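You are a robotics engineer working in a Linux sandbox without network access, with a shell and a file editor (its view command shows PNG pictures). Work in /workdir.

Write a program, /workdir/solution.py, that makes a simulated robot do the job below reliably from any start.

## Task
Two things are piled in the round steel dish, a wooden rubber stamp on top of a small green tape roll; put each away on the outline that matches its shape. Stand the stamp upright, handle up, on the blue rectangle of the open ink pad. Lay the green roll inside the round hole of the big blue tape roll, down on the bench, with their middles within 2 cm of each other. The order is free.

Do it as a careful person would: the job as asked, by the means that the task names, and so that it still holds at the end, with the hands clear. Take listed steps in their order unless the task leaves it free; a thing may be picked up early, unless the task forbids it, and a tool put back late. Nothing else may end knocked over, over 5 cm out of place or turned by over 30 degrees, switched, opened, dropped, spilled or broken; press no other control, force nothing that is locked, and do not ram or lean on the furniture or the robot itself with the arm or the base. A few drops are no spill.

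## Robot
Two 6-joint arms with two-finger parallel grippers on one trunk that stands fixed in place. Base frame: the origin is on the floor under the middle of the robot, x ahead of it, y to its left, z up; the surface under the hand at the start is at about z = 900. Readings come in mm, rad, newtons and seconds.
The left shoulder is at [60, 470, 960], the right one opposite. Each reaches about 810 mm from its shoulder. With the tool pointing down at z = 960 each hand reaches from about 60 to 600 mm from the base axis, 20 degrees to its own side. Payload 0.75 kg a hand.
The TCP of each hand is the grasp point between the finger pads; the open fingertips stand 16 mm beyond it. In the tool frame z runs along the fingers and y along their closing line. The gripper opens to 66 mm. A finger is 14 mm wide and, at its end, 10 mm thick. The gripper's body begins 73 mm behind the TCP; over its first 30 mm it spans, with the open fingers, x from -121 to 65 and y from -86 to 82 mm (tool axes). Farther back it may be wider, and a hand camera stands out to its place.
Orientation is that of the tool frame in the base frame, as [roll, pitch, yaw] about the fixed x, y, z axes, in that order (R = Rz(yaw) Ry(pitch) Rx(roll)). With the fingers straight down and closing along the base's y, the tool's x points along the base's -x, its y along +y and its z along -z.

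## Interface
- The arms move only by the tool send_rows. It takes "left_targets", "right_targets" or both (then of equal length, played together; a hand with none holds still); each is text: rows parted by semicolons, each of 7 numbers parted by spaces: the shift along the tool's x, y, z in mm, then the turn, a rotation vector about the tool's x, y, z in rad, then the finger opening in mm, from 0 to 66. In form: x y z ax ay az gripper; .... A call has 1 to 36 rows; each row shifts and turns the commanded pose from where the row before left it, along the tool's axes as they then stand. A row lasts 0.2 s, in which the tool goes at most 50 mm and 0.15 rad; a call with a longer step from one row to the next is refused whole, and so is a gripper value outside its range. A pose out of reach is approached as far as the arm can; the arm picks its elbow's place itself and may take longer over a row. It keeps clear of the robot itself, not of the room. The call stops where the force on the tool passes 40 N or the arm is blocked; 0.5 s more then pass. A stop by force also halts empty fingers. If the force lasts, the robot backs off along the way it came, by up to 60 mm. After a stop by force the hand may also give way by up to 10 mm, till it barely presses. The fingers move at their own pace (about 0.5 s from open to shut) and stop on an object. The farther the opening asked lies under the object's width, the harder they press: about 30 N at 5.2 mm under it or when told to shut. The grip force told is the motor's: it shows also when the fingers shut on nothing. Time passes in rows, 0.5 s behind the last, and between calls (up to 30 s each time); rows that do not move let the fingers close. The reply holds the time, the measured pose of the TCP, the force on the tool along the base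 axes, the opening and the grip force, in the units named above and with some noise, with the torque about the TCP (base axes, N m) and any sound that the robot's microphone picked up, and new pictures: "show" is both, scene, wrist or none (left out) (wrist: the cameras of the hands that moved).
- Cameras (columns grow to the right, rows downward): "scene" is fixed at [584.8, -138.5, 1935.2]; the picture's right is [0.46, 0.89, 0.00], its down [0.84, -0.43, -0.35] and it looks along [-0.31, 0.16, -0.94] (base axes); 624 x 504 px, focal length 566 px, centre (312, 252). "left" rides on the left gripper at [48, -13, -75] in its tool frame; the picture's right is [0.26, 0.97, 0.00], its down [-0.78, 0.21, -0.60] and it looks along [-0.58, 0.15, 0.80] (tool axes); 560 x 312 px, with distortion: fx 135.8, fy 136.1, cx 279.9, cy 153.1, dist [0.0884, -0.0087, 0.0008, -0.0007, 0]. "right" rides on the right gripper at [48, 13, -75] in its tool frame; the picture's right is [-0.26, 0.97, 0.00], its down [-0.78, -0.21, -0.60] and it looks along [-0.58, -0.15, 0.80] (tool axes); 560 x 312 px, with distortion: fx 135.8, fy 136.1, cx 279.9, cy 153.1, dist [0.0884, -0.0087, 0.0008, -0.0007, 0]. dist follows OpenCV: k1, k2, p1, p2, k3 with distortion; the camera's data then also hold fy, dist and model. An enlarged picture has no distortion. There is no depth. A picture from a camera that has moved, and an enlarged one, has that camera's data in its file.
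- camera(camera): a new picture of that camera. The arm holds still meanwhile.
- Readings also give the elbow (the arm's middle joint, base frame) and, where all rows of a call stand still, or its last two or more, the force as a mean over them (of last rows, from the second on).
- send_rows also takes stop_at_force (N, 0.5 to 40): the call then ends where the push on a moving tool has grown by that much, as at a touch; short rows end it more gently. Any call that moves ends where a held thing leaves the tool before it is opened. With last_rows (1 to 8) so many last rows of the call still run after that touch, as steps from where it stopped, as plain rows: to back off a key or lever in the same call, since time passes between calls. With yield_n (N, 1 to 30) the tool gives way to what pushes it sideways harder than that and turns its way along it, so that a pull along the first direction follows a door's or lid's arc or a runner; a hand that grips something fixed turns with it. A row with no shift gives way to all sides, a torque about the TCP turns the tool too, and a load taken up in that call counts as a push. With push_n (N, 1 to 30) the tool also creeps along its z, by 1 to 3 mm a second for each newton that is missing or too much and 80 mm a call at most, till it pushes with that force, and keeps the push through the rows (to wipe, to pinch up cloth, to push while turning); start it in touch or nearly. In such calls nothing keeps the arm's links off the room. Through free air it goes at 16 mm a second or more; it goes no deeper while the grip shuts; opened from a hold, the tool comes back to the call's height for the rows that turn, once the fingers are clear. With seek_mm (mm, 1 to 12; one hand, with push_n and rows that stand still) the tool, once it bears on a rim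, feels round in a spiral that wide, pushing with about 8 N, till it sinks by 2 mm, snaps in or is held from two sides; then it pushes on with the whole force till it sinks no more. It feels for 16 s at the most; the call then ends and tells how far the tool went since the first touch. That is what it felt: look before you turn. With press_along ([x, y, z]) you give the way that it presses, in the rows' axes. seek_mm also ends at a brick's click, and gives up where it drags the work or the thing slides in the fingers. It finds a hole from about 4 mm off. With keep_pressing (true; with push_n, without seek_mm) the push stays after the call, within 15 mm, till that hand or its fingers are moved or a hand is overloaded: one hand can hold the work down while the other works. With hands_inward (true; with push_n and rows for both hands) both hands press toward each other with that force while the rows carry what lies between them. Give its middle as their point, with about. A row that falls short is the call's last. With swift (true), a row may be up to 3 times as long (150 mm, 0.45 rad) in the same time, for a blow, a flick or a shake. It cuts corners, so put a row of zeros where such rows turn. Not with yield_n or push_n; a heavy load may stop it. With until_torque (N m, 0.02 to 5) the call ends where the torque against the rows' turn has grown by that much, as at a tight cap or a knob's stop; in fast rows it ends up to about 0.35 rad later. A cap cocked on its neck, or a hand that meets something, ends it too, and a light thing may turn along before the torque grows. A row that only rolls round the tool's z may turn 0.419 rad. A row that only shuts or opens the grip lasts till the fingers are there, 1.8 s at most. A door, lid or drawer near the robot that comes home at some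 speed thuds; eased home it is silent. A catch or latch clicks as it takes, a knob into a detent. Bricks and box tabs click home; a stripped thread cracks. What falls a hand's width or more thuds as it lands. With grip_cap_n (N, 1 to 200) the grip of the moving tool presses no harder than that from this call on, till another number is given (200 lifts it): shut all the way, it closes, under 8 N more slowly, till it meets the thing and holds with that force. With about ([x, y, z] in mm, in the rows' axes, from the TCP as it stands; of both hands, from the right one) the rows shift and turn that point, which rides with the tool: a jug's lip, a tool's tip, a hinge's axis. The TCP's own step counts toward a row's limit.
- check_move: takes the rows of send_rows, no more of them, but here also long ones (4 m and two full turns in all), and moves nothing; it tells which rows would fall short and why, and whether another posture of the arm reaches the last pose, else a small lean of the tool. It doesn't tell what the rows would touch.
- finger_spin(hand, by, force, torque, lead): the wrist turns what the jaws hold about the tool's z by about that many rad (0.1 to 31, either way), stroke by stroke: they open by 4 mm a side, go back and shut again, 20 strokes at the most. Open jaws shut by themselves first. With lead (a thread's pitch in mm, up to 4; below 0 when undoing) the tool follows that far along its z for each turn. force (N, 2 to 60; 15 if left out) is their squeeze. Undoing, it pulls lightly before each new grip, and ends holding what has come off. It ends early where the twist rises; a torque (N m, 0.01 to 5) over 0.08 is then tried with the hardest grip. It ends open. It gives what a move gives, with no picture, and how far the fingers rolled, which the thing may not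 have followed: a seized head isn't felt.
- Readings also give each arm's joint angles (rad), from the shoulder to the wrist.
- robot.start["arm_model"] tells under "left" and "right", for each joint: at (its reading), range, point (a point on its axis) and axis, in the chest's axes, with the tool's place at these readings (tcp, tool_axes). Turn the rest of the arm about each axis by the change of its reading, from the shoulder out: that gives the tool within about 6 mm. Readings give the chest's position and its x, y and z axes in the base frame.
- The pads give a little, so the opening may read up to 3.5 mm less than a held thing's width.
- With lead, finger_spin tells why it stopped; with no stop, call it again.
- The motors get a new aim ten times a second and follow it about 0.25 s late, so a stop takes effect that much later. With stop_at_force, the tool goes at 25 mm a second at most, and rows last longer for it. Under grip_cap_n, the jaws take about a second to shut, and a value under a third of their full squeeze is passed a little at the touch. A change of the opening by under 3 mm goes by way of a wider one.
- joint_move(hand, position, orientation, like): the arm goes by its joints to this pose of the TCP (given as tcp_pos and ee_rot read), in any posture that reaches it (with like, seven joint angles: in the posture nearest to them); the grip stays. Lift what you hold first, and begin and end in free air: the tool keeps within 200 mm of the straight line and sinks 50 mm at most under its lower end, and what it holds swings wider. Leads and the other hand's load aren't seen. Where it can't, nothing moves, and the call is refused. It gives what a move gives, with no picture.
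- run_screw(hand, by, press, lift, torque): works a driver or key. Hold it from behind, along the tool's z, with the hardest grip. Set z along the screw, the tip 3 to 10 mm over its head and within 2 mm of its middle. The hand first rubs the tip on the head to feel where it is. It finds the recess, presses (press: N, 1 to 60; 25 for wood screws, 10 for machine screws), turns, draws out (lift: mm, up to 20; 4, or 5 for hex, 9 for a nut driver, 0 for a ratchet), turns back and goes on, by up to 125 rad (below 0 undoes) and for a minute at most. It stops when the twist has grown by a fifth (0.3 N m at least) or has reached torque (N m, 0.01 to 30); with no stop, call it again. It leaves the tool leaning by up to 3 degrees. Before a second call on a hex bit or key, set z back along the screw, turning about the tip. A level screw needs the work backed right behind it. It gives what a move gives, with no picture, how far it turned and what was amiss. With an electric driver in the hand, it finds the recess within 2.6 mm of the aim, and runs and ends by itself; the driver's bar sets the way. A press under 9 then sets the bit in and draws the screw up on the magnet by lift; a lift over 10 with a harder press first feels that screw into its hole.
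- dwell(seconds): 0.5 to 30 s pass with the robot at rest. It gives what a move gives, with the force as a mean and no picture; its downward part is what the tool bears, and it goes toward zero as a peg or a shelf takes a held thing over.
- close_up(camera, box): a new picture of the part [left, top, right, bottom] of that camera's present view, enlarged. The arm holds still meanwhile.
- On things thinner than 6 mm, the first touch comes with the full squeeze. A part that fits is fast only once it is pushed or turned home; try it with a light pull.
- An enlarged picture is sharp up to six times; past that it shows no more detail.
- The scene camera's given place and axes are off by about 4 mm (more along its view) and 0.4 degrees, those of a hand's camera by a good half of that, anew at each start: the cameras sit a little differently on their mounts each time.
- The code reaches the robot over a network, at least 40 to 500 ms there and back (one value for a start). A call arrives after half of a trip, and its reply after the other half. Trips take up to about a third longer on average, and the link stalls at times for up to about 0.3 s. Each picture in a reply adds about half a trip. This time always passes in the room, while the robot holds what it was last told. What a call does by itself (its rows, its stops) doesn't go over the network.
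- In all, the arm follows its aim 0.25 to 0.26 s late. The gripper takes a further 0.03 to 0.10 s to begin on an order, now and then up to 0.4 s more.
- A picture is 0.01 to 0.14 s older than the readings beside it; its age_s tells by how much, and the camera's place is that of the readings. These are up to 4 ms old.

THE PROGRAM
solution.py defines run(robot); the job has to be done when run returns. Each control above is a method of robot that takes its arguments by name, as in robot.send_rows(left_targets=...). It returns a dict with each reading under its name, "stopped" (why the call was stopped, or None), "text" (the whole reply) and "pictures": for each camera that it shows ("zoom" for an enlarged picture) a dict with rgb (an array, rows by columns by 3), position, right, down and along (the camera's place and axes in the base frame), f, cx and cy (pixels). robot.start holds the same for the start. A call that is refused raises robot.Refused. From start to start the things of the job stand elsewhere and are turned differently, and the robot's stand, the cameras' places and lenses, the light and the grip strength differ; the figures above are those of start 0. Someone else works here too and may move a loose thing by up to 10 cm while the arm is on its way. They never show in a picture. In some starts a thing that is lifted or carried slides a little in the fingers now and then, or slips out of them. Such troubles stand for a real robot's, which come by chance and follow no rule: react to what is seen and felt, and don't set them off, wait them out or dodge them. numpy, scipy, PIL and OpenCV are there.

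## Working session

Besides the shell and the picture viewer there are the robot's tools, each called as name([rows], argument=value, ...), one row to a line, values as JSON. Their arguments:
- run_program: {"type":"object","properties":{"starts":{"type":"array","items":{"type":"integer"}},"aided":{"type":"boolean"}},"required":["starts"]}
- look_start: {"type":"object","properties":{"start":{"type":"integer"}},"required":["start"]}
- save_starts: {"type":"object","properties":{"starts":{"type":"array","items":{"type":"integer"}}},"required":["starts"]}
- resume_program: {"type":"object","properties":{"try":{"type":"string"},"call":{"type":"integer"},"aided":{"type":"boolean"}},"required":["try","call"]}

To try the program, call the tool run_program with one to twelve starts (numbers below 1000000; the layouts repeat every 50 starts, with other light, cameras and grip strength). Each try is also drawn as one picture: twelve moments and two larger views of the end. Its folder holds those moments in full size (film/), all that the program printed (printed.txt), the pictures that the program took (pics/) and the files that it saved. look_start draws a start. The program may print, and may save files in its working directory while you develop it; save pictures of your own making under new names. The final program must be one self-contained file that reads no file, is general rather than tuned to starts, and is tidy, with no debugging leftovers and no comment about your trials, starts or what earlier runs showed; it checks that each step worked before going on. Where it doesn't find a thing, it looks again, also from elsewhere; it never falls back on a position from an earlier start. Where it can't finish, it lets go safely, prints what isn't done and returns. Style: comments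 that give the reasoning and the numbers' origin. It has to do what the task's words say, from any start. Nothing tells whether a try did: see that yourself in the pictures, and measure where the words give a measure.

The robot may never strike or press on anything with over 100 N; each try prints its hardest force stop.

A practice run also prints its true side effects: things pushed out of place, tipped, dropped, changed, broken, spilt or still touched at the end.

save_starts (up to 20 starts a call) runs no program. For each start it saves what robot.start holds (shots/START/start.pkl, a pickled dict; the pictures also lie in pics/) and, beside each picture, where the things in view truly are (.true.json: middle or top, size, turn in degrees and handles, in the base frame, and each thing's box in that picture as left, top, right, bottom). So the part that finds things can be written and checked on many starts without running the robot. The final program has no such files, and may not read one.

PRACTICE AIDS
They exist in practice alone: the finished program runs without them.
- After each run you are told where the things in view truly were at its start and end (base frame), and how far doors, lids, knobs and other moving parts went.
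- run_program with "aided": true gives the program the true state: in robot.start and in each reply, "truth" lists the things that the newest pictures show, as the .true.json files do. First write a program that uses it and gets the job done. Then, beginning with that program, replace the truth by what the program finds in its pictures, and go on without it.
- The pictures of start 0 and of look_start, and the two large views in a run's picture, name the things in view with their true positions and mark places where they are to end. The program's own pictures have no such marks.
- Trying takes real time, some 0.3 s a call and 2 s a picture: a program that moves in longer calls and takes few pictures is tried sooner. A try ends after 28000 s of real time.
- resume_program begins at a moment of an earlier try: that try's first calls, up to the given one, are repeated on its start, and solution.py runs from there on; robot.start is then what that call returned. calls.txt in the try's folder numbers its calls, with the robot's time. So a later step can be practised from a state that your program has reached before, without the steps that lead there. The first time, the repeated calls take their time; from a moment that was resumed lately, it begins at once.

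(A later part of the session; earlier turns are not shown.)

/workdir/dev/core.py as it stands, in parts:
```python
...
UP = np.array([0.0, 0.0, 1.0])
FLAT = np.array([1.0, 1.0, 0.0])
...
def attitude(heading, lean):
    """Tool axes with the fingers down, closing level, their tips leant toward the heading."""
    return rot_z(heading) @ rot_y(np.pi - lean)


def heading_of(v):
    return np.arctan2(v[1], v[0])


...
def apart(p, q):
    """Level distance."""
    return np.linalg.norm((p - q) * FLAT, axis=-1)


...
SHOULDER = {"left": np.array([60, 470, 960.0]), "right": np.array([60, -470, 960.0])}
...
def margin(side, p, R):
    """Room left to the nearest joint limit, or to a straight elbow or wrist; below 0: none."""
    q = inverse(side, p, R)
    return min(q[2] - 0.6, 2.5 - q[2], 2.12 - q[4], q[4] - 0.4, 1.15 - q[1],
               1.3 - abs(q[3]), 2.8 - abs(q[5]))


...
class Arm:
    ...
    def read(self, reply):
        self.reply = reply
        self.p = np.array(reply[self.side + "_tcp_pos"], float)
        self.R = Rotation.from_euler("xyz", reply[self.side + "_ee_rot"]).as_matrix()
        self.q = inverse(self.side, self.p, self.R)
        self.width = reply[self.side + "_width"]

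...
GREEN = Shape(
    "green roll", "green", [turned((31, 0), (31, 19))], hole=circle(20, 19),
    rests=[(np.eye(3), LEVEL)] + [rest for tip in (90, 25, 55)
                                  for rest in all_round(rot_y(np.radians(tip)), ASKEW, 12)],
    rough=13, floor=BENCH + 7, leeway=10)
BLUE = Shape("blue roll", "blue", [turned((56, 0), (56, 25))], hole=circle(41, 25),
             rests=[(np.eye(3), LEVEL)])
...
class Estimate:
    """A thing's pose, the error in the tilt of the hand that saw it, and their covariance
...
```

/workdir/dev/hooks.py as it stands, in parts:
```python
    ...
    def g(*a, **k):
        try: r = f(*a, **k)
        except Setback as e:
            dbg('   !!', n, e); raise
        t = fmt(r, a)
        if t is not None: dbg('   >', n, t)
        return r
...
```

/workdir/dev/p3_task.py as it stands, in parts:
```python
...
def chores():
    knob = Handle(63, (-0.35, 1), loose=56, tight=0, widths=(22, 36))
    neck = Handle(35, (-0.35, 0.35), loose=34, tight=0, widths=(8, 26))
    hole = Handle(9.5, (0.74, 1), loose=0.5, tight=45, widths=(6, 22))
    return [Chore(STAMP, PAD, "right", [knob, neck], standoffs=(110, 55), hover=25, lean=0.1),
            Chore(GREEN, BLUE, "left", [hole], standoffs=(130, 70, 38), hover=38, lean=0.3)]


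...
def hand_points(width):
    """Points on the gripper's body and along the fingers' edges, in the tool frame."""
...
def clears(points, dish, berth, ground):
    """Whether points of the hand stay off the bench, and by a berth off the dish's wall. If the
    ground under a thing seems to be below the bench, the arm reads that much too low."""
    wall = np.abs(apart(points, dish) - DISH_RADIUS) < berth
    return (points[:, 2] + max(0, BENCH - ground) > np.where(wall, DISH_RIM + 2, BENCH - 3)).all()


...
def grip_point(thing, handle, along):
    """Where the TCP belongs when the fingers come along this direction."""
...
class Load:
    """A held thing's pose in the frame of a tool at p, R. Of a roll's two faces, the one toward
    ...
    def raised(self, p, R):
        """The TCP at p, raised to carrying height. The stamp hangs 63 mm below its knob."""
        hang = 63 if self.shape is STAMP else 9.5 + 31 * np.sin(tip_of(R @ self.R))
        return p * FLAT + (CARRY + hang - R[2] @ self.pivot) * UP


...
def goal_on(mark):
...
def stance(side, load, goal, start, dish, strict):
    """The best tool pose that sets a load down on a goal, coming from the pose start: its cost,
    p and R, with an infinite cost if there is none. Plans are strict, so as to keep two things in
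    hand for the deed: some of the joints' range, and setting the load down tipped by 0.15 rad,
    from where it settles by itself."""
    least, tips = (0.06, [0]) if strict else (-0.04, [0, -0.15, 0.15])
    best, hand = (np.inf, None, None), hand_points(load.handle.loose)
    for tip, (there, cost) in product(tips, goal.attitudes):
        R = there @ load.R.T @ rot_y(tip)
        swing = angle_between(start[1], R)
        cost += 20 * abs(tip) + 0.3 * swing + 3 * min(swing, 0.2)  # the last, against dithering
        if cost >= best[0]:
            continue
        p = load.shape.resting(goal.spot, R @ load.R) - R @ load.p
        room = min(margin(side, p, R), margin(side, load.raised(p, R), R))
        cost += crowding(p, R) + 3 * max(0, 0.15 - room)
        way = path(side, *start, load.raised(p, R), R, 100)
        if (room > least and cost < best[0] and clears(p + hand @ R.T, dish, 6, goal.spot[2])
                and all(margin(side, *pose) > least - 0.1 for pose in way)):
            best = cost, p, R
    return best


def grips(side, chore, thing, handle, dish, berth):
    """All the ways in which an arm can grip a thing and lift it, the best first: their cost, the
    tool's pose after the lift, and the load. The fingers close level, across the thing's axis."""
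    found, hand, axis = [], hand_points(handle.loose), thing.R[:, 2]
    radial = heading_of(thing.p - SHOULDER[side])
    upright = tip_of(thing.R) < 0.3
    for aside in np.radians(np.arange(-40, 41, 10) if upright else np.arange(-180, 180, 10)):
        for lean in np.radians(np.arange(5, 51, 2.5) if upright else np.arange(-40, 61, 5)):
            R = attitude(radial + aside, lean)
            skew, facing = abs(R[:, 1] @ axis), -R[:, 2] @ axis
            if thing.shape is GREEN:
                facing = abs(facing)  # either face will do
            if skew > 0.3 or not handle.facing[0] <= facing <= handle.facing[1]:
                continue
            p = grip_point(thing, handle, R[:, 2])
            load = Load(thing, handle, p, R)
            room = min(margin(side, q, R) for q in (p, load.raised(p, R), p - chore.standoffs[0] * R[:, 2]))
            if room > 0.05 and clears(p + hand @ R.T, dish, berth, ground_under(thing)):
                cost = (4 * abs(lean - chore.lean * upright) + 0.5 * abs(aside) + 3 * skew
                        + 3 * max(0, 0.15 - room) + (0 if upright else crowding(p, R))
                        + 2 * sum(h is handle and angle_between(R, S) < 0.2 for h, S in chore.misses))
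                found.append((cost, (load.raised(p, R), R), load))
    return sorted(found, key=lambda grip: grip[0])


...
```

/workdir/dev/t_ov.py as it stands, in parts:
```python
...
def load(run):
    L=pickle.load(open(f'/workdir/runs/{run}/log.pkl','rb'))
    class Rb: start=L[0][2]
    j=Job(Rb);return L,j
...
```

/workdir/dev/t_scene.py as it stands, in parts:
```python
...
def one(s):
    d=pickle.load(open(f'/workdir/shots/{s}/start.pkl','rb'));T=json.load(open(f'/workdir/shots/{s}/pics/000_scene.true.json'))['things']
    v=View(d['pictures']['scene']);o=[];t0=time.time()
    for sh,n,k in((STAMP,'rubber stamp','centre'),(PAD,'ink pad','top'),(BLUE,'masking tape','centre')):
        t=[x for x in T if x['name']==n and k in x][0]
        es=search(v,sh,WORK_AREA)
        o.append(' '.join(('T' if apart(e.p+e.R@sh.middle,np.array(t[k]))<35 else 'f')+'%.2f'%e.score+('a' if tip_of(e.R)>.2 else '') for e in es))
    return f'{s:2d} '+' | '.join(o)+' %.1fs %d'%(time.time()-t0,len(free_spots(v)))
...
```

```bash
cd /workdir; cat dev/p2_vision.py
```

```text
# ------------------------------------------------------------------------------------ things

# Heights of the bench and of what stands on it, and the radius of the dish's wall, as measured.
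BENCH = 900.0
PAD_TOP, DISH_RIM, DISH_RADIUS = BENCH + 14, BENCH + 51, 57.0
# The part of the bench that the arms can work on: x from, to; y from, to.
WORK_AREA = (200, 650, -500, 500)
# How far a pose may be off the attitude it is sought in: standing on a level support, or not.
LEVEL, ASKEW = np.radians(1), np.radians(12)


def circle(radius, z, count=40):
    a = np.arange(count) * 2 * np.pi / count
    return np.c_[radius * np.cos(a), radius * np.sin(a), np.full(count, z)]


def turned(*profile, count=40):
    """Points of a round body, from pairs of radius and height."""
    return np.vstack([circle(radius, z, count) for radius, z in profile])


def slab(half_x, half_y, z):
    return np.array([[i * half_x, j * half_y, z] for i in (-1, 1) for j in (-1, 1)], float)


def all_round(R, doubt, count, span=2 * np.pi):
    return [(rot_z(k * span / count) @ R, doubt) for k in range(count)]


class Shape:
    """A thing as the cameras see it: convex parts of one colour, with the origin in the middle
    of its underside. rests lists the attitudes it is sought in, of which the first few (rough)
    do for finding its place; floor is the height it stands on, give or take leeway."""

    def __init__(self, name, colour, parts, rests=(), rough=None, floor=BENCH, leeway=0,
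                 trust=0.5, hole=None, border=None, plain=None, core=None):
        self.name, self.colour, self.parts, self.hole = name, colour, parts, hole
        self.rests, self.rough, self.floor, self.leeway = rests, rough, floor, leeway
        self.trust = trust    # the score that its look-alikes seldom reach in an enlarged picture
        self.border = border  # the colour that it has all round it, if any
        self.plain = plain    # tells the outline points at which the colour can be trusted
        self.core = core      # points inside it that show its colour from every side
        self.points = np.vstack(parts)
        self.middle = (self.points.min(0) + self.points.max(0)) / 2

    def resting(self, spot, R):
        """Its origin when it rests in attitude R with its middle over the spot."""
        return spot - (R @ self.middle) * FLAT - min(0, (self.points @ R[2]).min()) * UP


# All sizes are fitted to the outlines in close pictures. The stamp and the green roll may stand
# on anything from the bench to the top of the roll in the dish, 26 mm higher. After a fall the
# stamp lies on a long side, or on a short one with its knob 19 degrees down, or it leans.
STAMP = Shape(
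    "stamp", "wood",
    [np.vstack([slab(29, 13, 6), slab(31, 13.5, 8), slab(29.5, 15, 8), slab(31, 13.5, 16.5),
                slab(29.5, 15, 16.5), slab(29, 13, 18.6)]),
     turned((8.9, 18), (6.8, 36.7), count=16),
     turned((6.8, 36.7), (11.6, 49), (15.5, 58), (16.1, 65), (13.4, 72.5), (6, 77.4), count=20)],
    rests=(all_round(np.eye(3), LEVEL, 12, np.pi)
           + [rest for roll, tips in ((np.pi / 2, (90, 60, 30)), (0, (109, 80, 55, 30))) for tip in tips
              for rest in all_round(rot_y(np.radians(tip)) @ rot_z(roll), ASKEW, 18)]),
    rough=30, floor=BENCH + 13, leeway=13, trust=0.65,  # orange cups and signs look like wood
    core=turned((3, 40), (6, 52), (10, 63), (5, 71), count=8),  # the handle is solid wood
    plain=lambda points: (points[:, 2] > 9) | (np.abs(points[:, 0]) > 27))  # a label is on its side
GREEN = Shape(
    "green roll", "green", [turned((31, 0), (31, 19))], hole=circle(20, 19),
    rests=[(np.eye(3), LEVEL)] + [rest for tip in (90, 25, 55)
                                  for rest in all_round(rot_y(np.radians(tip)), ASKEW, 12)],
    rough=13, floor=BENCH + 7, leeway=10)
BLUE = Shape("blue roll", "blue", [turned((56, 0), (56, 25))], hole=circle(41, 25),
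             rests=[(np.eye(3), LEVEL)])
# The floor is blue as well; the pad's black frame tells the two apart.
PAD = Shape("ink pad", "blue", [slab(50, 31, 0)], rests=all_round(np.eye(3), LEVEL, 18, np.pi),
            floor=PAD_TOP, trust=0.6, border="dark")


def finger_outlines(side, width):
    """The two fingers as their own camera sees them, in the tool frame."""
    near = np.array([[5.9, 1, 22.4], [-3.15, 0, 18.8], [16.7, 17, -24], [-6.55, 0, -24]])
    far = np.array([[7.8, 1, 17.0], [-1.3, 0, 14.9], [16.7, 17, -24], [-9.45, 0, -24]])
    sign = 1 if side == "right" else -1
    return Shape("fingers", "dark", [(near + [0, width / 2, 0]) * [1, sign, 1],
                                     (far + [0, width / 2, 0]) * [1, -sign, 1]])


def finger_corners(width, sign):
    """Corners of one finger's body in the tool frame, four each at its tip, middle and root."""
    return np.array([[x, sign * (width / 2 + y), z]
                     for xs, thick, z in (((-2, 8), 1.5, 17), ((-9, 17), 17, -24), ((-14, 24), 28, -50))
                     for x in xs for y in (0, thick)])


# ------------------------------------------------------------------------------------ seeing

class Estimate:
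    """A thing's pose, the error in the tilt of the hand that saw it, and their covariance
    (shift, turn, hand's turn). score, from 0 to 1, tells how well the picture bears it out."""

    def __init__(self, shape, p, R, cov, tilt=None):
        self.shape, self.p, self.R, self.cov = shape, p, R, cov
        self.tilt = np.eye(3) if tilt is None else tilt
        self.score = 0.0

    def middle(self):
        return self.p + self.R @ self.shape.middle

    def shifted(self, x):
        return self.p + x[:3], turn(x[3:6]) @ self.R, turn(x[6:]) @ self.tilt


def covariance(across, height, tip, yaw, hand):
    return np.diag((np.array([across, across, height, tip, tip, yaw, hand, hand, hand]) + 1e-6) ** 2)


class View:
    """A picture with its camera, and a mask of the pixels hidden by nearer things. enough is
    the share of an outline that must be in view for a full score."""

    def __init__(self, picture, arm=None, enough=0.75):
        self.rgb = picture["rgb"].astype(np.float32)
        self.origin = self.pivot = np.array(picture["position"], float)
        self.axes = np.array([picture["right"], picture["down"], picture["along"]], float)
        self.focal = np.array([picture["f"], picture.get("fy", picture["f"])])
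        self.centre = np.array([picture["cx"], picture["cy"]]) - 0.5
        self.dist = picture.get("dist", np.zeros(5))
        self.size = np.array(self.rgb.shape[1::-1])
        self.hidden = np.zeros(self.rgb.shape[:2], np.uint8)
        self.likeness, self.enough = self.colour_maps(), enough
        # The scene camera is level to 0.4 degrees, but a hand is truly tilted some 4 degrees
        # and lies some 6 mm from where it is read.
        self.tilt, self.tilt_doubt, self.height_doubt = None, 0, 2
        if arm is not None:
            self.tilt, self.tilt_doubt, self.height_doubt = arm.tilt, np.radians(4), 6
            self.pivot = arm.p
            if arm.mount is not None:
                self.origin = self.origin + arm.R @ arm.mount
            for sign in (1, -1):
                self.hidden |= self.cover(arm.p + finger_corners(arm.width, sign) @ arm.R.T)

    def colour_maps(self):
        """How much each pixel is like each colour. The white bench sets the white balance and
        the brightness; log ratios of the channels then hold in light and in shade alike."""
        smooth = cv2.GaussianBlur(self.rgb, (0, 0), 0.7)
        top = smooth.max(2)
        level, greyness = top / np.percentile(top, 90), smooth.min(2) / (top + 1)
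        bench = (level > 0.7) & (greyness > 0.8) & (top < 250)
        white = np.median(smooth[bench], 0) if bench.sum() > 500 else np.ones(3)
        r, g, b = np.moveaxis(np.log(smooth * white.mean() / white + 8), -1, 0)
        return {"blue": ramp(b - r, 0.15, 0.35) * ramp(b - g, 0.06, 0.16) * ramp(level, 0.25, 0.42),
                "green": ramp(g - np.maximum(r, b), 0.04, 0.14),
                "wood": ramp(r - b, 0.25, 0.5) * ramp(r - g, 0.08, 0.18) * ramp(g - b, 0.03, 0.15),
                "pale": ramp(level, 0.5, 0.65) * ramp(greyness, 0.65, 0.75),
                "dark": 1 - ramp(level, 0.3, 0.55)}

    def plane(self, points, tilt=None):
        """Points on the undistorted image plane, for a hand truly tilted so about its TCP."""
        if tilt is not None:
            points = self.pivot + (points - self.pivot) @ tilt
        d = (points - self.origin) @ self.axes.T
        return d[..., :2] / np.maximum(d[..., 2:], 1.0)

    def pixels(self, points, tilt=None):
        x, y = np.moveaxis(self.plane(points, tilt), -1, 0)
        k1, k2, p1, p2, _ = self.dist
        r = np.minimum(x * x + y * y, 5.0)  # the lens model folds back beyond the picture
        k = 1 + k1 * r + k2 * r * r
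        bent = np.stack([x * k + 2 * p1 * x * y + p2 * (r + 2 * x * x),
                         y * k + 2 * p2 * x * y + p1 * (r + 2 * y * y)], -1)
        return np.clip(self.centre + self.focal * bent, -3000, 3000)

    def cover(self, points, tilt=None):
        """Mask of the pixels that a convex body covers, and one pixel more."""
        mask = np.zeros_like(self.hidden)
        hull = cv2.convexHull(np.round(self.pixels(points, tilt)).astype(np.int32))
        return cv2.dilate(cv2.fillConvexPoly(mask, hull, 1), np.ones((3, 3)))

    def hide(self, thing):
        """Leave a thing's pixels out of later fits, save what shows through its hole."""
        mask = np.zeros_like(self.hidden)
        for part in thing.shape.parts:
            mask |= self.cover(thing.p + part @ thing.R.T, thing.tilt)
        if thing.shape is BLUE:
            mask &= 1 - self.cover(thing.p + circle(37, 25) @ thing.R.T, thing.tilt)
        self.hidden |= mask

    def sees(self, pixels):
        at = np.round(pixels).astype(int)
        inside = ((at >= 1) & (at < self.size - 1)).all(-1)
        at = np.clip(at, 0, self.size - 1)
        return inside & (self.hidden[at[..., 1], at[..., 0]] == 0)


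def sample(image, pixels):
    grid = pixels.astype(np.float32).reshape(-1, pixels.shape[-2], 2)
    values = cv2.remap(image.astype(np.float32, copy=False), grid, None, cv2.INTER_LINEAR,
                       borderMode=cv2.BORDER_REPLICATE)
    return values.reshape(pixels.shape[:-1] + image.shape[2:])


def outline(view, shape, p, R, tilt, spacing=3.0):
    """Points along a shape's outline in a view: in its own frame and in pixels, with the
    normals that point away from its colour and the pixels that a mm spans there."""
    loops = []
    for part in shape.parts + ([] if shape.hole is None else [shape.hole]):
        flat = view.plane(p + part @ R.T, tilt)
        order = cv2.convexHull(flat.astype(np.float32) * 1000, returnPoints=False)[:, 0]
        order = np.append(order, order[0])
        loops.append((part[order], flat[order]))
    points, tangents = [], []
    for index, (loop, _) in enumerate(loops):
        edges = np.diff(loop, axis=0)
        lengths = np.linalg.norm(edges, axis=1) + 1e-9
        ends = np.cumsum(lengths)
        along = np.arange(0, ends[-1], spacing)
        k = np.searchsorted(ends, along)
        tangent = edges[k] / lengths[k, None]
        point = loop[k + 1] - tangent * (ends[k] - along)[:, None]
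        keep = shape.plain(point) if shape.plain else np.ones(len(point), bool)
        if index == len(shape.parts):
            tangent = -tangent  # round the hole the colour lies outside
        else:
            flat = view.plane(p + point @ R.T, tilt)
            for other, (_, hull) in enumerate(loops[:len(shape.parts)]):
                if other != index:  # no edge shows where two parts overlap
                    side, to = np.diff(hull, axis=0), flat[:, None] - hull[:-1]
                    keep &= (side[:, 0] * to[..., 1] - side[:, 1] * to[..., 0] < 0).any(1)
        points.append(point[keep])
        tangents.append(tangent[keep])
    points, tangents = np.vstack(points), np.vstack(tangents)
    at = view.pixels(p + points @ R.T, tilt)
    step = view.pixels(p + (points + 0.1 * tangents) @ R.T, tilt) - at
    length = np.linalg.norm(step, axis=1) + 1e-9
    return points, at, step[:, ::-1] * [1, -1] / length[:, None], 10 * length


def contrast(view, colour, at, normals, gap, border=None):
    """Share of an outline in view that has the colour just inside it and not just outside."""
    inner, outer = at - gap * normals, at + gap * normals
    seen = view.sees(inner) & view.sees(outer)
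    gain = (sample(view.likeness[colour], inner) - sample(view.likeness[colour], outer)) * seen
    if border:
        gain *= sample(view.likeness[border], outer)
    return gain.sum(-1) / np.maximum(seen.sum(-1), view.enough * seen.shape[-1])


def find_edges(view, colour, at, normals, reach):
    """Where the colour ends along each normal, within reach pixels, and how clearly."""
    offsets = np.arange(-reach - 3, reach + 3.01, 0.5)
    line = at[:, None] + offsets[:, None] * normals[:, None]
    drop = ndimage.correlate1d(sample(view.likeness[colour], line),
                               np.r_[np.ones(5), 0, -np.ones(5)] / 5, axis=1)
    best = 6 + np.argmax((drop - 0.25 * np.abs(offsets) / reach)[:, 6:-6], axis=1)
    # The likeness is clipped, so the fraction of a pixel comes from the raw colours' blend.
    row, window = np.arange(len(at))[:, None], best[:, None] + np.arange(-5, 6)
    colours = sample(view.rgb, line)[row, window]
    outside = colours[:, -2:].mean(1)
    change = colours[:, :2].mean(1) - outside
    share = np.einsum("nkc,nc->nk", colours - outside[:, None], change)
    share /= (change**2).sum(1)[:, None] + 1
    found = offsets[best] + 0.5 * (np.clip(share, 0, 1).sum(1) - 5.5)
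    return found, ramp(drop[row[:, 0], best], 0.25, 0.6) * view.sees(line[row, window]).all(1)


def refine(view, prior):
    """Pull an estimate's outline onto the picture's edges, as far as its covariance allows."""
    shape, firmness, x = prior.shape, np.linalg.inv(prior.cov), np.zeros(9)
    for reach_mm in (8, 6, 4, 3, 2, 2):
        points, at, normals, scale = outline(view, shape, *prior.shifted(x))
        mm = np.median(scale)
        reach = np.clip(np.ceil(reach_mm * mm), 2, 24)
        found, weight = find_edges(view, shape.colour, at, normals, reach)
        slopes = []
        for probe in np.diag([0.1] * 3 + [0.001] * 6):
            p, R, tilt = prior.shifted(x + probe)
            slopes.append(((view.pixels(p + points @ R.T, tilt) - at) * normals).sum(1) / probe.sum())
        J = np.array(slopes).T
        # An edge is good to 0.4 px and the shape to 0.4 mm. Neighbours err together, so an
        # outline counts as 25 independent points.
        noise = np.hypot(0.4, 0.4 * mm)
        weight = weight * np.minimum(scale / mm, 1) * 25 / len(at) / noise**2
        step = np.zeros(9)
        for _ in range(4):  # least squares that lets stray edges go
            w = weight / (1 + ((found - J @ step) / max(noise, reach / 4))**2)**2
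            information = J.T @ (w[:, None] * J) + firmness
            step = np.linalg.solve(information, J.T @ (w * found) - firmness @ x)
        x = x + step
    p, R, tilt = prior.shifted(x)
    result = Estimate(shape, p, R, np.linalg.inv(information), tilt)
    _, at, normals, scale = outline(view, shape, p, R, tilt)
    mm = np.median(scale)
    # Look-alikes seldom fit to 1.2 mm. A narrow border shows only where a mm spans over 0.7 px.
    result.score = contrast(view, shape.colour, at, normals, max(1.5, 1.2 * mm),
                            shape.border if mm > 0.7 else None)
    if shape.core is not None:
        core = view.pixels(p + shape.core @ R.T, tilt)
        result.score *= ramp(np.mean(sample(view.likeness[shape.colour], core) * view.sees(core)), 0.2, 0.7)
    return result


# Shifts that cover a 50 mm cell in steps of 4 mm, well within what refine can make up for.
CELL = 50.0
SHIFTS = np.stack(np.meshgrid(*[np.linspace(-CELL / 2, CELL / 2, 13)] * 2, [0.0]), -1).reshape(-1, 3)


def slide(view, shape, spot, R):
    """Slide an outline over the cell round a spot; give its best score, and where that is."""
    p = shape.resting(spot, R)
    _, at, normals, scale = outline(view, shape, p, R, view.tilt, spacing=6.0)
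    middle = p + R @ shape.middle
    moved = view.pixels(middle + SHIFTS, view.tilt) - view.pixels(middle, view.tilt)
    scores = contrast(view, shape.colour, at + moved[:, None], normals, max(1.5, 3.5 * np.median(scale)))
    return scores.max(), spot + SHIFTS[scores.argmax()]


def search(view, shape, area):
    """The best fits of a shape at up to four places within an area, the best one first."""
    hits = []
    for x in np.arange(area[0], area[1] + CELL / 2, CELL):
        for y in np.arange(area[2], area[3] + CELL / 2, CELL):
            spot = np.array([x, y, shape.floor])
            near = view.pixels(spot + shape.middle + SHIFTS * (1.2 if shape.hole is None else 2), view.tilt)
            if 0.04 < np.mean(sample(view.likeness[shape.colour], near) * view.sees(near)) < 0.97:
                hits += [slide(view, shape, spot, R) for R, _ in shape.rests[:shape.rough]]
    places = []
    for score, spot in sorted(hits, key=lambda hit: -hit[0]):
        if score > 0.15 and len(places) < 4 and all(apart(spot, other) > 40 for other in places):
            places.append(spot)
    return sorted((fit_at(view, shape, spot) for spot in places), key=lambda fit: -fit.score)


def fit_at(view, shape, spot):
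    """Try all attitudes near a spot and refine the best few, level and askew."""
    trials = sorted(((*slide(view, shape, spot, R), R, doubt) for R, doubt in shape.rests),
                    key=lambda trial: -trial[0])
    fits = []
    for kind, count in ((LEVEL, 3), (ASKEW, 5)):
        for _, at, R, doubt in [trial for trial in trials if trial[3] == kind][:count]:
            cov = covariance(15, np.hypot(view.height_doubt, shape.leeway), doubt, np.radians(20),
                             view.tilt_doubt)
            fit = refine(view, Estimate(shape, shape.resting(at, R), R, cov, view.tilt))
            fit.score -= 0.08 * (kind == ASKEW)  # more freedom fits anything a little better
            fits.append(fit)
    return max(fits, key=lambda fit: fit.score)


def around(p, radius):
    return p[0] - radius, p[0] + radius, p[1] - radius, p[1] + radius


def follow(view, last, fresh):
    """Find a thing again near its last estimate, or give None. Unless that came from another
    viewpoint altogether (fresh), it is carried on, so that the views add up. The farther afield
    a fit is, the better it has to be; the widest search covers a thing moved by 10 cm."""
    fits = []
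    if not fresh:
        drift = covariance(1.5, 1.5, 0, np.radians(0.5), np.radians(0.7))  # of the arm's errors
        fit = refine(view, Estimate(last.shape, last.p, last.R, last.cov + drift, last.tilt))
        fits.append((fit.score + 0.08, fit))
    for radius, handicap in ((25, 0), (150, 0.1)):
        if all(fit.score < 0.75 for _, fit in fits):
            found = search(view, last.shape, around(last.middle(), radius))
            fits += [(fit.score - handicap, fit) for fit in found]
    merit, best = max(fits, key=lambda pair: pair[0], default=(0, None))
    return best if merit > 0.45 else None


def free_spots(view):
    """Places on the bench with bare, even white all round them, and how far that reaches."""
    x, y = np.meshgrid(np.arange(100, 700, 5.0), np.arange(-600, 600, 5.0), indexing="ij")
    grid = np.stack([x, y, np.full_like(x, BENCH)], -1)
    at = view.pixels(grid)
    grey = np.log(view.rgb.mean(2) + 8)
    even = sample(ndimage.gaussian_gradient_magnitude(grey, 1.0), at) < 0.03  # white cups have edges
    bare = even & (sample(view.likeness["pale"], at) > 0.8) & view.sees(at)
    room = 5 * ndimage.distance_transform_edt(np.pad(bare, 1))[1:-1, 1:-1]
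    return grid[room >= 45], room[room >= 45]  # a lying stamp reaches 45 mm from its middle
```

```bash
cd /workdir; cat dev/t_plan2.py; cat dev/build.sh; cat dev/hooks.py; cat dev/s; ls runs | tail -20
```

```text
exec(open('/workdir/dev/t_scene.py').read().split("def one(s)")[0])
def att(r): return '%2.0f/%4.0f'%(np.degrees(np.arccos(-r[2,2])),np.degrees(heading_of(-r[:,0])))
def one(s):
    d=pickle.load(open(f'/workdir/shots/{s}/start.pkl','rb'));T=json.load(open(f'/workdir/shots/{s}/pics/000_scene.true.json'))['things']
    class Rb: start=d
    j=Job(Rb);g=lambda n,k:[x for x in T if x['name']==n and k in x]
    c=np.array(g('rubber stamp','centre')[0]['centre'],float)*FLAT;j.dish=c
    E=lambda sh,p,yaw=0:Estimate(sh,np.array(p,float),rot_z(np.radians(yaw)),None)
    pad=g('ink pad','top')[0];o=[];t0=time.time()
    marks=[E(PAD,pad['top'],pad['yaw']),E(BLUE,np.array(g('masking tape','centre')[0]['centre'])*FLAT+900*UP)]
    for ch,th,m in zip(chores(),(E(STAMP,c+926*UP,-90),E(GREEN,c+907*UP)),marks):
        arm,h,R,goal=j.plan(ch,th,m);p=grip_point(th,h,R[:,2]);L=Load(th,h,p,R)
        cost,q,S=stance(arm.side,L,goal,(L.raised(p,R),R),c,False)
        o.append('%s %s>%s%s'%(arm.side[0],att(R),att(S),'' if goal.mark else ' RELAY'))
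    return f'{s:2d} '+' | '.join(o)
if __name__=='__main__':
    from multiprocessing import Pool
    R=Pool(2).map(one,range(40))
    for a in zip(R[::2],R[1::2]): print(*a,sep='   ')
cd /workdir; cat dev/p1_motion.py dev/p2_vision.py dev/p3_task.py > dev/core.py
(cat dev/core.py; echo; echo "DROP = {}; SEED = 0; P_LIFT = 0.25; FRACTION = (0, 1); SHIFT = {}"; echo "$1"; cat dev/rec.py dev/hooks.py) > solution.py; python3 -c "import ast;ast.parse(open('solution.py').read())"

def _d(e): return 'None' if e is None else '%s p %s yaw %.0f tip %.1f ax %.0f E %s s %.2f' % (e.shape.name, e.p, np.degrees(heading_of(e.R[:,0])), np.degrees(tip_of(e.R)), np.degrees(heading_of(e.R[:,2])), np.degrees(rotvec(e.tilt)), e.score)
def _att(r): return 'lean %.0f toward %.0f nose %.0f' % (np.degrees(np.arccos(-r[2, 2])), np.degrees(heading_of(r[:,2])), np.degrees(heading_of(-r[:, 0])))
def _wrap(cls, n, fmt):
    f = globals()[n] if cls is None else getattr(cls, n)
    def g(*a, **k):
        try: r = f(*a, **k)
        except Setback as e:
            dbg('   !!', n, e); raise
        t = fmt(r, a)
        if t is not None: dbg('   >', n, t)
        return r
    if cls is None: globals()[n] = g
    else: setattr(cls, n, g)
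_wrap(Job, 'locate', lambda r, a: _d(r))
_wrap(Job, 'survey', lambda r, a: '%s %s ' % (a[1].name, a[2].side if len(a) > 2 and a[2] else 'scene') + ' '.join('%s:%.2f/%.0f' % (np.int32(e.p), e.score, np.degrees(tip_of(e.R))) for e, _ in r))
_wrap(None, 'search', lambda r, a: ('wrist ' if a[0].tilt is not None else 'scene ' if a[2] is WORK_AREA else 'zoom ') + a[1].name + ' ' + ' '.join('%s:%.2f/%.0f' % (np.int32(e.p), e.score, np.degrees(tip_of(e.R))) for e in r))
_wrap(None, 'follow', lambda r, a: _d(r))
_wrap(None, 'is_home', lambda r, a: '%s %s' % (a[1].name, r))
_wrap(Job, 'see_load', lambda r, a: 'handle %s axis %s' % (a[1].load.pivot, np.degrees(a[1].load.R[:, 2])))
_wrap(Job, 'creep', lambda r, a: '%.1f' % r)
_wrap(Job, 'calibrate', lambda r, a: '%s' % (a[1].mount,))
_wrap(Job, 'plan', lambda r, a: '%s h%d %s -> %s %s' % (r[0].side, r[1].point[2], _att(r[2]), r[3].spot, r[3].mark.shape.name if r[3].mark else 'upright' if r[3].attitudes is ANY_YAW else 'lying'))
_wrap(Job, 'place', lambda r, a: None)
_wrap(Job, 'attempt', lambda r, a: a[1].shape.name)
_wrap(Job, 'set_aside', lambda r, a: '')

def _overlay(view, e, tag):
    if e is None: return
    c = view.pixels(e.p + e.R @ e.shape.middle, e.tilt)
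    _, at, n, sc = outline(view, e.shape, e.p, e.R, e.tilt)
    s = float(np.clip(150 / (np.ptp(at, axis=0).max() / 2 + 12), 0.4, 5))
    M = np.array([[s, 0, 160 - s * c[0]], [0, s, 160 - s * c[1]]])
    im = cv2.warpAffine(view.rgb.astype(np.uint8), M, (320, 320), flags=cv2.INTER_CUBIC)
    for a, v in zip(at, view.sees(at)): cv2.circle(im, tuple(np.int32((M @ [*a, 1]) * 16)), 14, (255, 0, 0) if v else (255, 255, 0), -1, cv2.LINE_AA, 4)
    cv2.putText(im, '%d %s %.2f' % (len(_LOG[0]) - 1, tag, e.score), (3, 14), 0, 0.5, (255, 0, 255), 2)
    cv2.imwrite('ov_%03d_%s.png' % (len(_LOG[0]) - 1, tag), im[..., ::-1])
_wrap(None, 'follow', lambda r, a: _overlay(a[0], r, 'follow' + a[1].shape.name[0]))
_wrap(Job, 'survey', lambda r, a: _overlay(*max(r, key=lambda x: a[0].belief(x[0]))[::-1], 'locate' + a[1].name[0]) if r else None)
_hide = View.hide
def _h(self, thing):
    if thing.shape is not BLUE: _overlay(self, thing, 'held')
    _hide(self, thing)
View.hide = _h

_carry = Job.carry
def _c(self, arm, *a):
    p0, shape = arm.p, arm.load.shape
    try: return _carry(self, arm, *a)
    finally:
        if _DROPPED: self.seen[shape] = p0 + min(1, _DROPPED.pop() + .1) * (arm.p - p0)
Job.carry = _c
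#!/bin/sh
# s RUN [extra include]: key events with the truth
/workdir/dev/v $1 1 2000 | grep -E "DROP|plan|!!|creep|set_aside|locate (stamp|green)|TRUE (rubber|steel|insul)|Error|${2:-zzzz}" | awk '/TRUE/{t[$2]=$0;next}{for(k in t)print t[k]; delete t; print}' | sed -E 's/ E \[.*\]//; s/^ > //; s/TRUE [a-z]+ /T /; s/\[ +/[/g' | grep -v "!! attempt what\|!! attempt the right\|attempt the stamp cannot be set" | uniq | cut -c1-90
013_start18
013_start19
013_start22
013_start23
013_start24
013_start25
013_start26
014_start17
014_start27
014_start28
014_start9
015_start28
015_start29
015_start30
015_start31
016_start32
016_start33
016_start34
016_start35
016_start37
```

```bash
cd /workdir; python3 - <<'E'
import re
s=open('dev/p3_task.py').read()
old='''        cost += 20 * abs(tip) + 0.3 * swing + 3 * min(swing, 0.2)  # the last, against dithering
'''
new='''        cost += 20 * abs(tip) + 0.3 * swing + (0 if strict else 3 * min(swing, 0.2))  # no dithering
'''
assert old in s
open('dev/p3_task.py','w').write(s.replace(old,new))
E
sh dev/build.sh ""; export OMP_NUM_THREADS=1; python3 dev/t_plan2.py; head -12 dev/t_scene.py; diff dev/old/v2/p3_task.py dev/p3_task.py | head -150
```

```text
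 0 r  8/  64> 8/  82 | l 18/ -64>18/ -64    1 r 30/  56>30/ -44 | l 18/ -50>18/ -50
 2 r 18/  54>18/ 118 | l 18/ -54>18/ -54    3 r 15/  51>15/ 124 | l 23/ -55>23/ -55
 4 r  8/  55> 8/  -9 | l 18/ -60>18/ -60    5 r  8/  54> 8/ 137 | l 20/ -60>20/ -60
 6 r 23/  52>23/  47 | l 18/ -52>18/ -52    7 r  5/  60> 5/  32 | l 18/ -65>18/ -65
 8 r  5/  57> 5/ 101 | l 18/ -63>18/ -63    9 r 13/  50>13/  31 | l 25/ -56>25/ -56
10 r 15/  66>15/  79 | l 18/ -61>18/ -61   11 r 20/  62>20/ 135 | l 18/ -56>18/ -56
12 r 20/  46>20/ 128 | r 18/  46>18/  46 RELAY   13 r 18/  59>18/ 135 | l 18/ -56>18/ -56
14 r 33/  56>33/ -38 | l 18/ -50>18/ -50   15 r 30/  56>30/ -51 | l 18/ -50>18/ -50
16 r  8/  55> 8/  46 | l 18/ -60>18/ -60   17 r 18/  46>18/ -24 | r 25/  46>25/  46 RELAY
18 r 10/  62>10/ 121 | l 18/ -62>18/ -62   19 r 20/  59>20/ 129 | l 18/ -55>18/ -55
20 r 38/  62>38/  42 | l 18/ -46>18/ -46   21 r 13/  50>13/   8 | l 25/ -56>25/ -56
22 r 10/  61>10/ 146 | l 18/ -61>18/ -61   23 r 33/  45>33/  84 | l 18/ -49>18/ -49
24 r 20/  59>20/  93 | l 18/ -55>18/ -55   25 r 25/  55>25/  44 | l 18/ -52>18/ -52
26 r 15/  57>15/ 121 | l 18/ -57>18/ -57   27 r 30/  56>30/  42 | l 18/ -50>18/ -50
28 r 20/  60>20/ 142 | l 18/ -55>18/ -55   29 r 20/  53>20/  21 | l 18/ -53>18/ -53
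30 r 10/  55>10/ -16 | l 18/ -59>18/ -59   31 r 15/  48>15/   9 | l 28/ -54>28/ -54
32 r  5/  54> 5/ -20 | l 25/ -65>25/ -65   33 r 18/  55>18/  52 | l 18/ -55>18/ -55
34 r 18/  59>18/ -28 | l 18/ -56>18/ -56   35 r 10/  52>10/  63 | l 23/ -58>23/ -58
36 r 15/  57>15/ -21 | l 18/ -57>18/ -57   37 r 13/  60>13/  -2 | l 18/ -60>18/ -60
38 r 10/  51>10/ 130 | l 23/ -57>23/ -57   39 r 23/  52>23/  -7 | l 18/ -52>18/ -52
import sys,pickle,json,time
exec(open('/workdir/dev/core.py').read())
np.set_printoptions(precision=1,suppress=True,linewidth=200)
def overlay(view,es,s=1):
    im=cv2.resize(view.rgb.astype(np.uint8),None,fx=s,fy=s,interpolation=cv2.INTER_CUBIC)
    for e in es:
        _,at,n,_=outline(view,e.shape,e.p,e.R,e.tilt)
        for a,v in zip(at,view.sees(at)): cv2.circle(im,tuple(np.int32(((a+.5)*s-.5)*16)),12,(255,0,0) if v else (255,255,0),-1,cv2.LINE_AA,4)
    return im
def one(s):
    d=pickle.load(open(f'/workdir/shots/{s}/start.pkl','rb'));T=json.load(open(f'/workdir/shots/{s}/pics/000_scene.true.json'))['things']
    v=View(d['pictures']['scene']);o=[];t0=time.time()
4a5,14
> class Handle:
>     """A point on a thing's z axis where the fingers can grip it. facing is the range of the
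>     cosine between that axis and where they come from. They come with the opening loose, are
>     told the opening tight, and then read within widths if the grip is good."""
> 
>     def __init__(self, height, facing, loose, tight, widths):
>         self.point, self.facing = height * UP, facing
>         self.loose, self.tight, self.widths = loose, tight, widths
> 
> 
6c16,24
<     """One thing, its place, and how the hand holds it."""
---
>     """One thing, its place, how the hand holds it, and how far the work on it has got."""
> 
>     def __init__(self, shape, home, side, handles, standoffs, hover, lean):
>         self.shape, self.home, self.side, self.handles = shape, home, side, handles
>         self.standoffs = standoffs  # from how far back the grip is aimed, in turn
>         self.hover = hover          # from how high the setting down is aimed
>         self.lean = lean            # the tool's lean where reach leaves a choice
>         self.misses = []            # handles and attitudes of the grips tried since it was last lifted
>         self.tries, self.lifted, self.placed = 0, False, False
8,22c26,30
<     def __init__(self, shape, home, side, handle, openings, widths, standoffs, hover, lean):
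<         self.shape, self.home, self.side = shape, home, side
<         self.handle = np.array(handle, float)  # where the fingers grip, in the thing's frame
<         self.loose, self.tight = openings      # openings before and for the grip
<         self.widths = widths                   # what the opening reads with the thing held
<         self.standoffs = standoffs             # from how far back the grip is aimed, in turn
<         self.hover = hover                     # from how high the setting down is aimed
<         self.lean = lean                       # the tool's lean where reach leaves a choice
<         self.tries, self.lifted = 0, False
<         self.misses = []                       # sides and attitudes of grips that came to nothing
< 
< 
< # The stamp is gripped across its knob (32 mm, less the pads' give). The green roll leaves only
< # 7 mm round it in the blue one, too little for a finger, so it is held by spreading the fingers
< # in its 34 mm hole. A lean of 0.3 keeps the gripper's motor over cups that stand behind.
---
> 
> # The stamp is gripped across its knob (32 mm), or across its neck (14 mm) if it has fallen with
> # the knob against the dish's wall. The green roll leaves only 7 mm round it in the blue one, too
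> # little for a finger, so it is held by spreading the fingers in its hole, within 42 degrees of
> # its axis. A lean of 0.3 keeps the gripper's motor over cups that stand behind the blue roll.
24,25c32,36
<     return [Chore(STAMP, PAD, "right", (0, 0, 63), (56, 0), (22, 36), (110, 55), 25, 0.1),
<             Chore(GREEN, BLUE, "left", (0, 0, 9.5), (0.5, 45), (6, 22), (130, 70, 38), 38, 0.3)]
---
>     knob = Handle(63, (-0.35, 1), loose=56, tight=0, widths=(22, 36))
>     neck = Handle(35, (-0.35, 0.35), loose=34, tight=0, widths=(8, 26))
>     hole = Handle(9.5, (0.74, 1), loose=0.5, tight=45, widths=(6, 22))
>     return [Chore(STAMP, PAD, "right", [knob, neck], standoffs=(110, 55), hover=25, lean=0.1),
>             Chore(GREEN, BLUE, "left", [hole], standoffs=(130, 70, 38), hover=38, lean=0.3)]
30a42,43
> # Points on the underside of the gripper's body, in the tool frame.
> BODY = np.array([[x, y, -73] for x in np.linspace(-121, 65, 20) for y in np.linspace(-86, 82, 9)])
34,35c47,48
<     """Points on the fingers' edges and the gripper body's underside, in the tool frame."""
<     points = [[x, y, -73] for x in np.linspace(-121, 65, 20) for y in np.linspace(-86, 82, 9)]
---
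>     """Points on the gripper's body and along the fingers' edges, in the tool frame."""
>     points = [BODY]
38,39c51,52
<         points += [*np.linspace(tip, middle, 6).reshape(-1, 3), *np.linspace(middle, root, 4).reshape(-1, 3)]
<     return np.array(points)
---
>         points += [*np.linspace(tip, middle, 6), *np.linspace(middle, root, 4)]
>     return np.vstack(points)
42,45c55,66
< def clears(points, dish, ground):
<     """Whether points of the hand stay off the bench and the dish's wall. If the ground under a
<     thing seems to be below the bench, the arm reads that much too low."""
<     wall = np.abs(apart(points, dish) - DISH_RADIUS + 2) < 6
---
> def crowding(p, R):
>     """The cost of the gripper's body coming near other things: low ones, up to 30 mm high, may
>     be anywhere, and tall ones toward the back of the bench, from 75 mm past the TCP."""
>     points = p + BODY @ R.T
>     overhang = points[points[:, 2] < CLUTTER, 0].max(initial=0) - p[0] - 75
>     return max(0, overhang) / 40 + max(0, BENCH + 30 - points[:, 2].min()) / 8
> 
> 
> def clears(points, dish, berth, ground):
>     """Whether points of the hand stay off the bench, and by a berth off the dish's wall. If the
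>     ground under a thing seems to be below the bench, the arm reads that much too low."""
>     wall = np.abs(apart(points, dish) - DISH_RADIUS) < berth
53c74
< def grip_point(chore, thing, along):
---
> def grip_point(thing, handle, along):
55,60c76,81
<     handle, cosine = thing.p + thing.R @ chore.handle, abs(along @ thing.R[:, 2])
<     if chore.shape is GREEN:
<         # The fingertips (16 mm past the TCP) go to 5.5 mm short of the far face, and the
<         # fingers cross the roll's axis 2.5 mm before its middle.
<         return handle - 2.5 * np.sign(along @ thing.R[:, 2]) * thing.R[:, 2] - (16 - 6.5 / cosine) * along
<     # The knob sits 7 mm behind the TCP, so that it can slide some way before it is lost, unless
---
>     point, cosine = thing.p + thing.R @ handle.point, along @ thing.R[:, 2]
>     if thing.shape is GREEN:
>         # The fingers cross the roll's axis 2.5 mm before its middle. Their tips, 16 mm past the
>         # TCP, go 6.5 mm deeper, which is 5.5 mm short of the far face.
>         return point - 2.5 * np.sign(cosine) * thing.R[:, 2] - (16 - 6.5 / abs(cosine)) * along
>     # The handle sits 7 mm behind the TCP, so that it can slide some way before it is lost, unless
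62,63c83,84
<     room = handle[2] - ground_under(thing) - 3 - 7 * np.linalg.norm(along * FLAT)
<     return handle + min(7, room / -along[2] - 16) * along
---
>     room = point[2] - ground_under(thing) - 3 - 7 * np.linalg.norm(along * FLAT)
>     return point + min(7, room / -along[2] - 16) * along
66,71c87,102
< def as_held(chore, thing, p, R):
<     """A thing's pose in the frame of a tool at p, R. Of a roll's two faces, the one toward the
<     hand counts as its top."""
<     if chore.shape is GREEN and R[:, 2] @ thing.R[:, 2] > 0:
<         return R.T @ (thing.p + thing.R @ [0, 0, 19] - p), R.T @ thing.R @ rot_y(np.pi)
<     return R.T @ (thing.p - p), R.T @ thing.R
---
> class Load:
>     """A held thing's pose in the frame of a tool at p, R. Of a roll's two faces, the one toward
>     the hand counts as its top."""
> 
>     def __init__(self, thing, handle, p, R):
>         self.shape, self.handle = thing.shape, handle
>         self.R = R.T @ thing.R
>         if self.shape is GREEN and self.R[2, 2] > 0:
>             self.R = self.R @ rot_y(np.pi)
>         self.pivot = R.T @ (thing.p + thing.R @ handle.point - p)
>         self.p = self.pivot - self.R @ handle.point
> 
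>     def raised(self, p, R):
>         """The TCP at p, raised to carrying height. The stamp hangs 63 mm below its knob."""
>         hang = 63 if self.shape is STAMP else 9.5 + 31 * np.sin(tip_of(R @ self.R))
>         return p * FLAT + (CARRY + hang - R[2] @ self.pivot) * UP
94,98c125,129
< def goal_lying(spot, thing):
<     """Lay the stamp with its block pointing across the right arm's reach or away from it; from
<     there that arm can stand it up."""
<     axis = thing.R[:, 2]
<     level = rot_y(np.pi / 2 - tip_of(thing.R)) @ rot_z(-heading_of(axis)) @ thing.R
---
> def goal_lying(spot, R):
>     """Lay a stamp of attitude R down with its knob toward the right arm's shoulder; from there
>     that arm can stand it up. On a short side of its block it rests with its knob 0.33 rad down."""
>     tip = np.pi / 2 + 0.33 * abs(np.cos(heading_of(R[2])))
>     lying = rot_y(tip - tip_of(R)) @ rot_z(-heading_of(R[:, 2])) @ R
100c131
<     return Goal(spot, [(rot_z(inward + off) @ level, abs(off)) for off in (0, -0.3, 0.3, -0.6, 0.6)])
---
```

```bash
cd /workdir; cat > dev/t_12.py <<'E'
exec(open('/workdir/dev/t_scene.py').read().split("def one(s)")[0])
for s in (12,17,31,23):
    T=json.load(open(f'/workdir/shots/{s}/pics/000_scene.true.json'))['things'];g=lambda n,k:[x for x in T if x['name']==n and k in x]
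    c=np.array(g('rubber stamp','centre')[0]['centre'],float)*FLAT
    b=np.array(g('masking tape','centre')[0]['centre'])*FLAT+900*UP
    ch=chores()[1];th=Estimate(GREEN,c+907*UP,np.eye(3),None);m=Estimate(BLUE,b,np.eye(3),None)
    print(s,c,b,apart(c,SHOULDER['left']),apart(b,SHOULDER['left']))
    for berth in (6,0):
        G=grips('left',ch,th,ch.handles[0],c,berth)
        print(' berth',berth,len(G))
    for lean in range(15,45,3):
        R=attitude(heading_of(c-SHOULDER['left']),np.radians(lean));h=ch.handles[0]
        p=grip_point(th,h,R[:,2]);L=Load(th,h,p,R)
        print('  ',lean,np.round([margin('left',q,R) for q in (p,L.raised(p,R),p-130*R[:,2])],2).tolist(),clears(p+hand_points(h.loose)@R.T,c,6,907),clears(p+hand_points(h.loose)@R.T,c,3,907),round(stance('left',L,goal_on(m),(L.raised(p,R),R),c,True)[0],2))
E
python3 dev/t_12.py; grep -n "DISH_RADIUS" dev/old/v2/*.py | head
```

```text
12 [465. -50.   0.] [469. 238. 900.] 659.1092473937837 470.2180345329175
 berth 6 0
 berth 0 22
   15 [-0.4, -0.4, -0.4] True True 0.64
   18 [-0.4, -0.4, -0.4] True True 0.36
   21 [-0.26, -0.4, -0.25] True True 0.16
   24 [0.0, -0.4, 0.1] True True 0.08
   27 [0.15, -0.23, 0.3] True True 0.08
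   30 [0.27, 0.01, 0.45] True True 0.01
   33 [0.36, 0.16, 0.57] False True 0.0
   36 [0.34, 0.27, 0.45] False True 0.11
   39 [0.25, 0.37, 0.34] False False 0.12
   42 [0.15, 0.34, 0.23] False False 0.31
17 [463. -50.   0.] [364. 277. 900.] 657.8822083017598 360.0902664610639
 berth 6 0
 berth 0 22
   15 [-0.4, -0.4, -0.4] True True 0.45
   18 [-0.4, -0.4, -0.4] True True 0.16
   21 [-0.21, -0.4, -0.21] True True 0.16
   24 [0.02, -0.4, 0.12] True True 0.08
   27 [0.16, -0.19, 0.31] True True 0.09
   30 [0.28, 0.03, 0.46] True True 0.06
   33 [0.37, 0.17, 0.56] False True 0.2
   36 [0.34, 0.28, 0.45] False True 0.17
   39 [0.24, 0.38, 0.34] False False 0.12
   42 [0.15, 0.34, 0.23] False False 0.4
31 [437. -50.   0.] [539. 222. 900.] 642.2842050058525 539.3931775616003
 berth 6 8
 berth 0 40
   15 [-0.4, -0.4, -0.4] True True 0.66
   18 [-0.1, -0.4, -0.4] True True 0.17
   21 [0.08, -0.4, 0.07] True True 0.16
   24 [0.21, -0.1, 0.27] True True 0.08
   27 [0.32, 0.08, 0.43] True True 0.08
   30 [0.41, 0.21, 0.57] True True 0.04
   33 [0.39, 0.32, 0.53] False True 0.0
   36 [0.29, 0.41, 0.42] False True 0.0
   39 [0.19, 0.39, 0.31] False False 0.0
   42 [0.1, 0.29, 0.2] False False 0.23
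23 [419.  50.   0.] [520. 310. 900.] 552.5223977360556 487.03182647543684
 berth 6 84
 berth 0 116
   15 [0.61, 0.47, 0.49] True True 0.24
   18 [0.6, 0.55, 0.62] True True 0.16
   21 [0.51, 0.63, 0.73] True True 0.16
   24 [0.43, 0.63, 0.7] True True 0.08
   27 [0.34, 0.55, 0.6] True True 0.05
   30 [0.26, 0.46, 0.51] True True 0.0
   33 [0.17, 0.37, 0.41] False True 0.0
   36 [0.08, 0.29, 0.32] False True 0.0
   39 [-0.0, 0.2, 0.22] False False 0.0
   42 [-0.09, 0.11, 0.12] False False 0.23
dev/old/v2/p2_vision.py:7:PAD_TOP, DISH_RIM, DISH_RADIUS = BENCH + 14, BENCH + 51, 59.0
dev/old/v2/p3_task.py:45:    wall = np.abs(apart(points, dish) - DISH_RADIUS + 2) < 6
```

```bash
cd /workdir; sed -i 's/np.arange(5, 51, 2.5) if upright/np.arange(5, 46, 2) if upright/' dev/p3_task.py; sh dev/build.sh ""; export OMP_NUM_THREADS=1; time python3 dev/t_plan2.py
```

```text
 0 r  9/  64> 9/  82 | l 17/ -64>17/ -64    1 r 31/  56>31/ -44 | l 17/ -50>17/ -50
 2 r 17/  54>17/ 118 | l 17/ -54>17/ -54    3 r 15/  51>15/ 124 | l 21/ -55>21/ -55
 4 r  7/  55> 7/  -9 | l 17/ -60>17/ -60    5 r  7/  54> 7/ 137 | l 19/ -60>19/ -60
 6 r 21/  52>21/  47 | l 17/ -52>17/ -52    7 r  5/  60> 5/  32 | l 17/ -65>17/ -65
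 8 r  5/  57> 5/ 101 | l 17/ -63>17/ -63    9 r 11/  50>11/  31 | l 25/ -56>25/ -56
10 r 15/  66>15/  79 | l 17/ -61>17/ -61   11 r 21/  62>21/ 135 | l 17/ -56>17/ -56
12 r 19/  46>19/ 128 | l 31/ -52>31/ -52   13 r 19/  59>19/ 135 | l 17/ -56>17/ -56
14 r 31/  56>31/ -38 | l 17/ -50>17/ -50   15 r 31/  56>31/ -51 | l 17/ -50>17/ -50
16 r  7/  55> 7/  46 | l 17/ -60>17/ -60   17 r 19/  46>19/ -24 | l 31/ -52>31/ -52
18 r  9/  62> 9/ 121 | l 17/ -62>17/ -62   19 r 19/  59>19/ 129 | l 17/ -55>17/ -55
20 r 37/  52>37/  32 | l 17/ -46>17/ -46   21 r 13/  50>13/   8 | l 25/ -56>25/ -56
22 r 11/  61>11/ 146 | l 17/ -61>17/ -61   23 r 33/  45>33/  84 | l 17/ -49>17/ -49
24 r 19/  59>19/  93 | l 17/ -55>17/ -55   25 r 25/  55>25/  44 | l 17/ -52>17/ -52
26 r 15/  57>15/ 121 | l 17/ -57>17/ -57   27 r 31/  56>31/  42 | l 17/ -50>17/ -50
28 r 21/  60>21/ 142 | l 17/ -55>17/ -55   29 r 19/  53>19/  21 | l 17/ -53>17/ -53
30 r  9/  55> 9/ -16 | l 17/ -59>17/ -59   31 r 15/  48>15/   9 | l 29/ -54>29/ -54
32 r  5/  54> 5/ -20 | l 25/ -65>25/ -65   33 r 17/  55>17/  52 | l 17/ -55>17/ -55
34 r 19/  59>19/ -28 | l 17/ -56>17/ -56   35 r  9/  52> 9/  63 | l 21/ -58>21/ -58
36 r 15/  57>15/ -21 | l 17/ -57>17/ -57   37 r 11/  60>11/  -2 | l 17/ -60>17/ -60
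38 r 11/  51>11/ 130 | l 23/ -57>23/ -57   39 r 23/  52>23/  -7 | l 17/ -52>17/ -52
real	0m14.259s
user	0m25.490s
sys	0m1.174s
```

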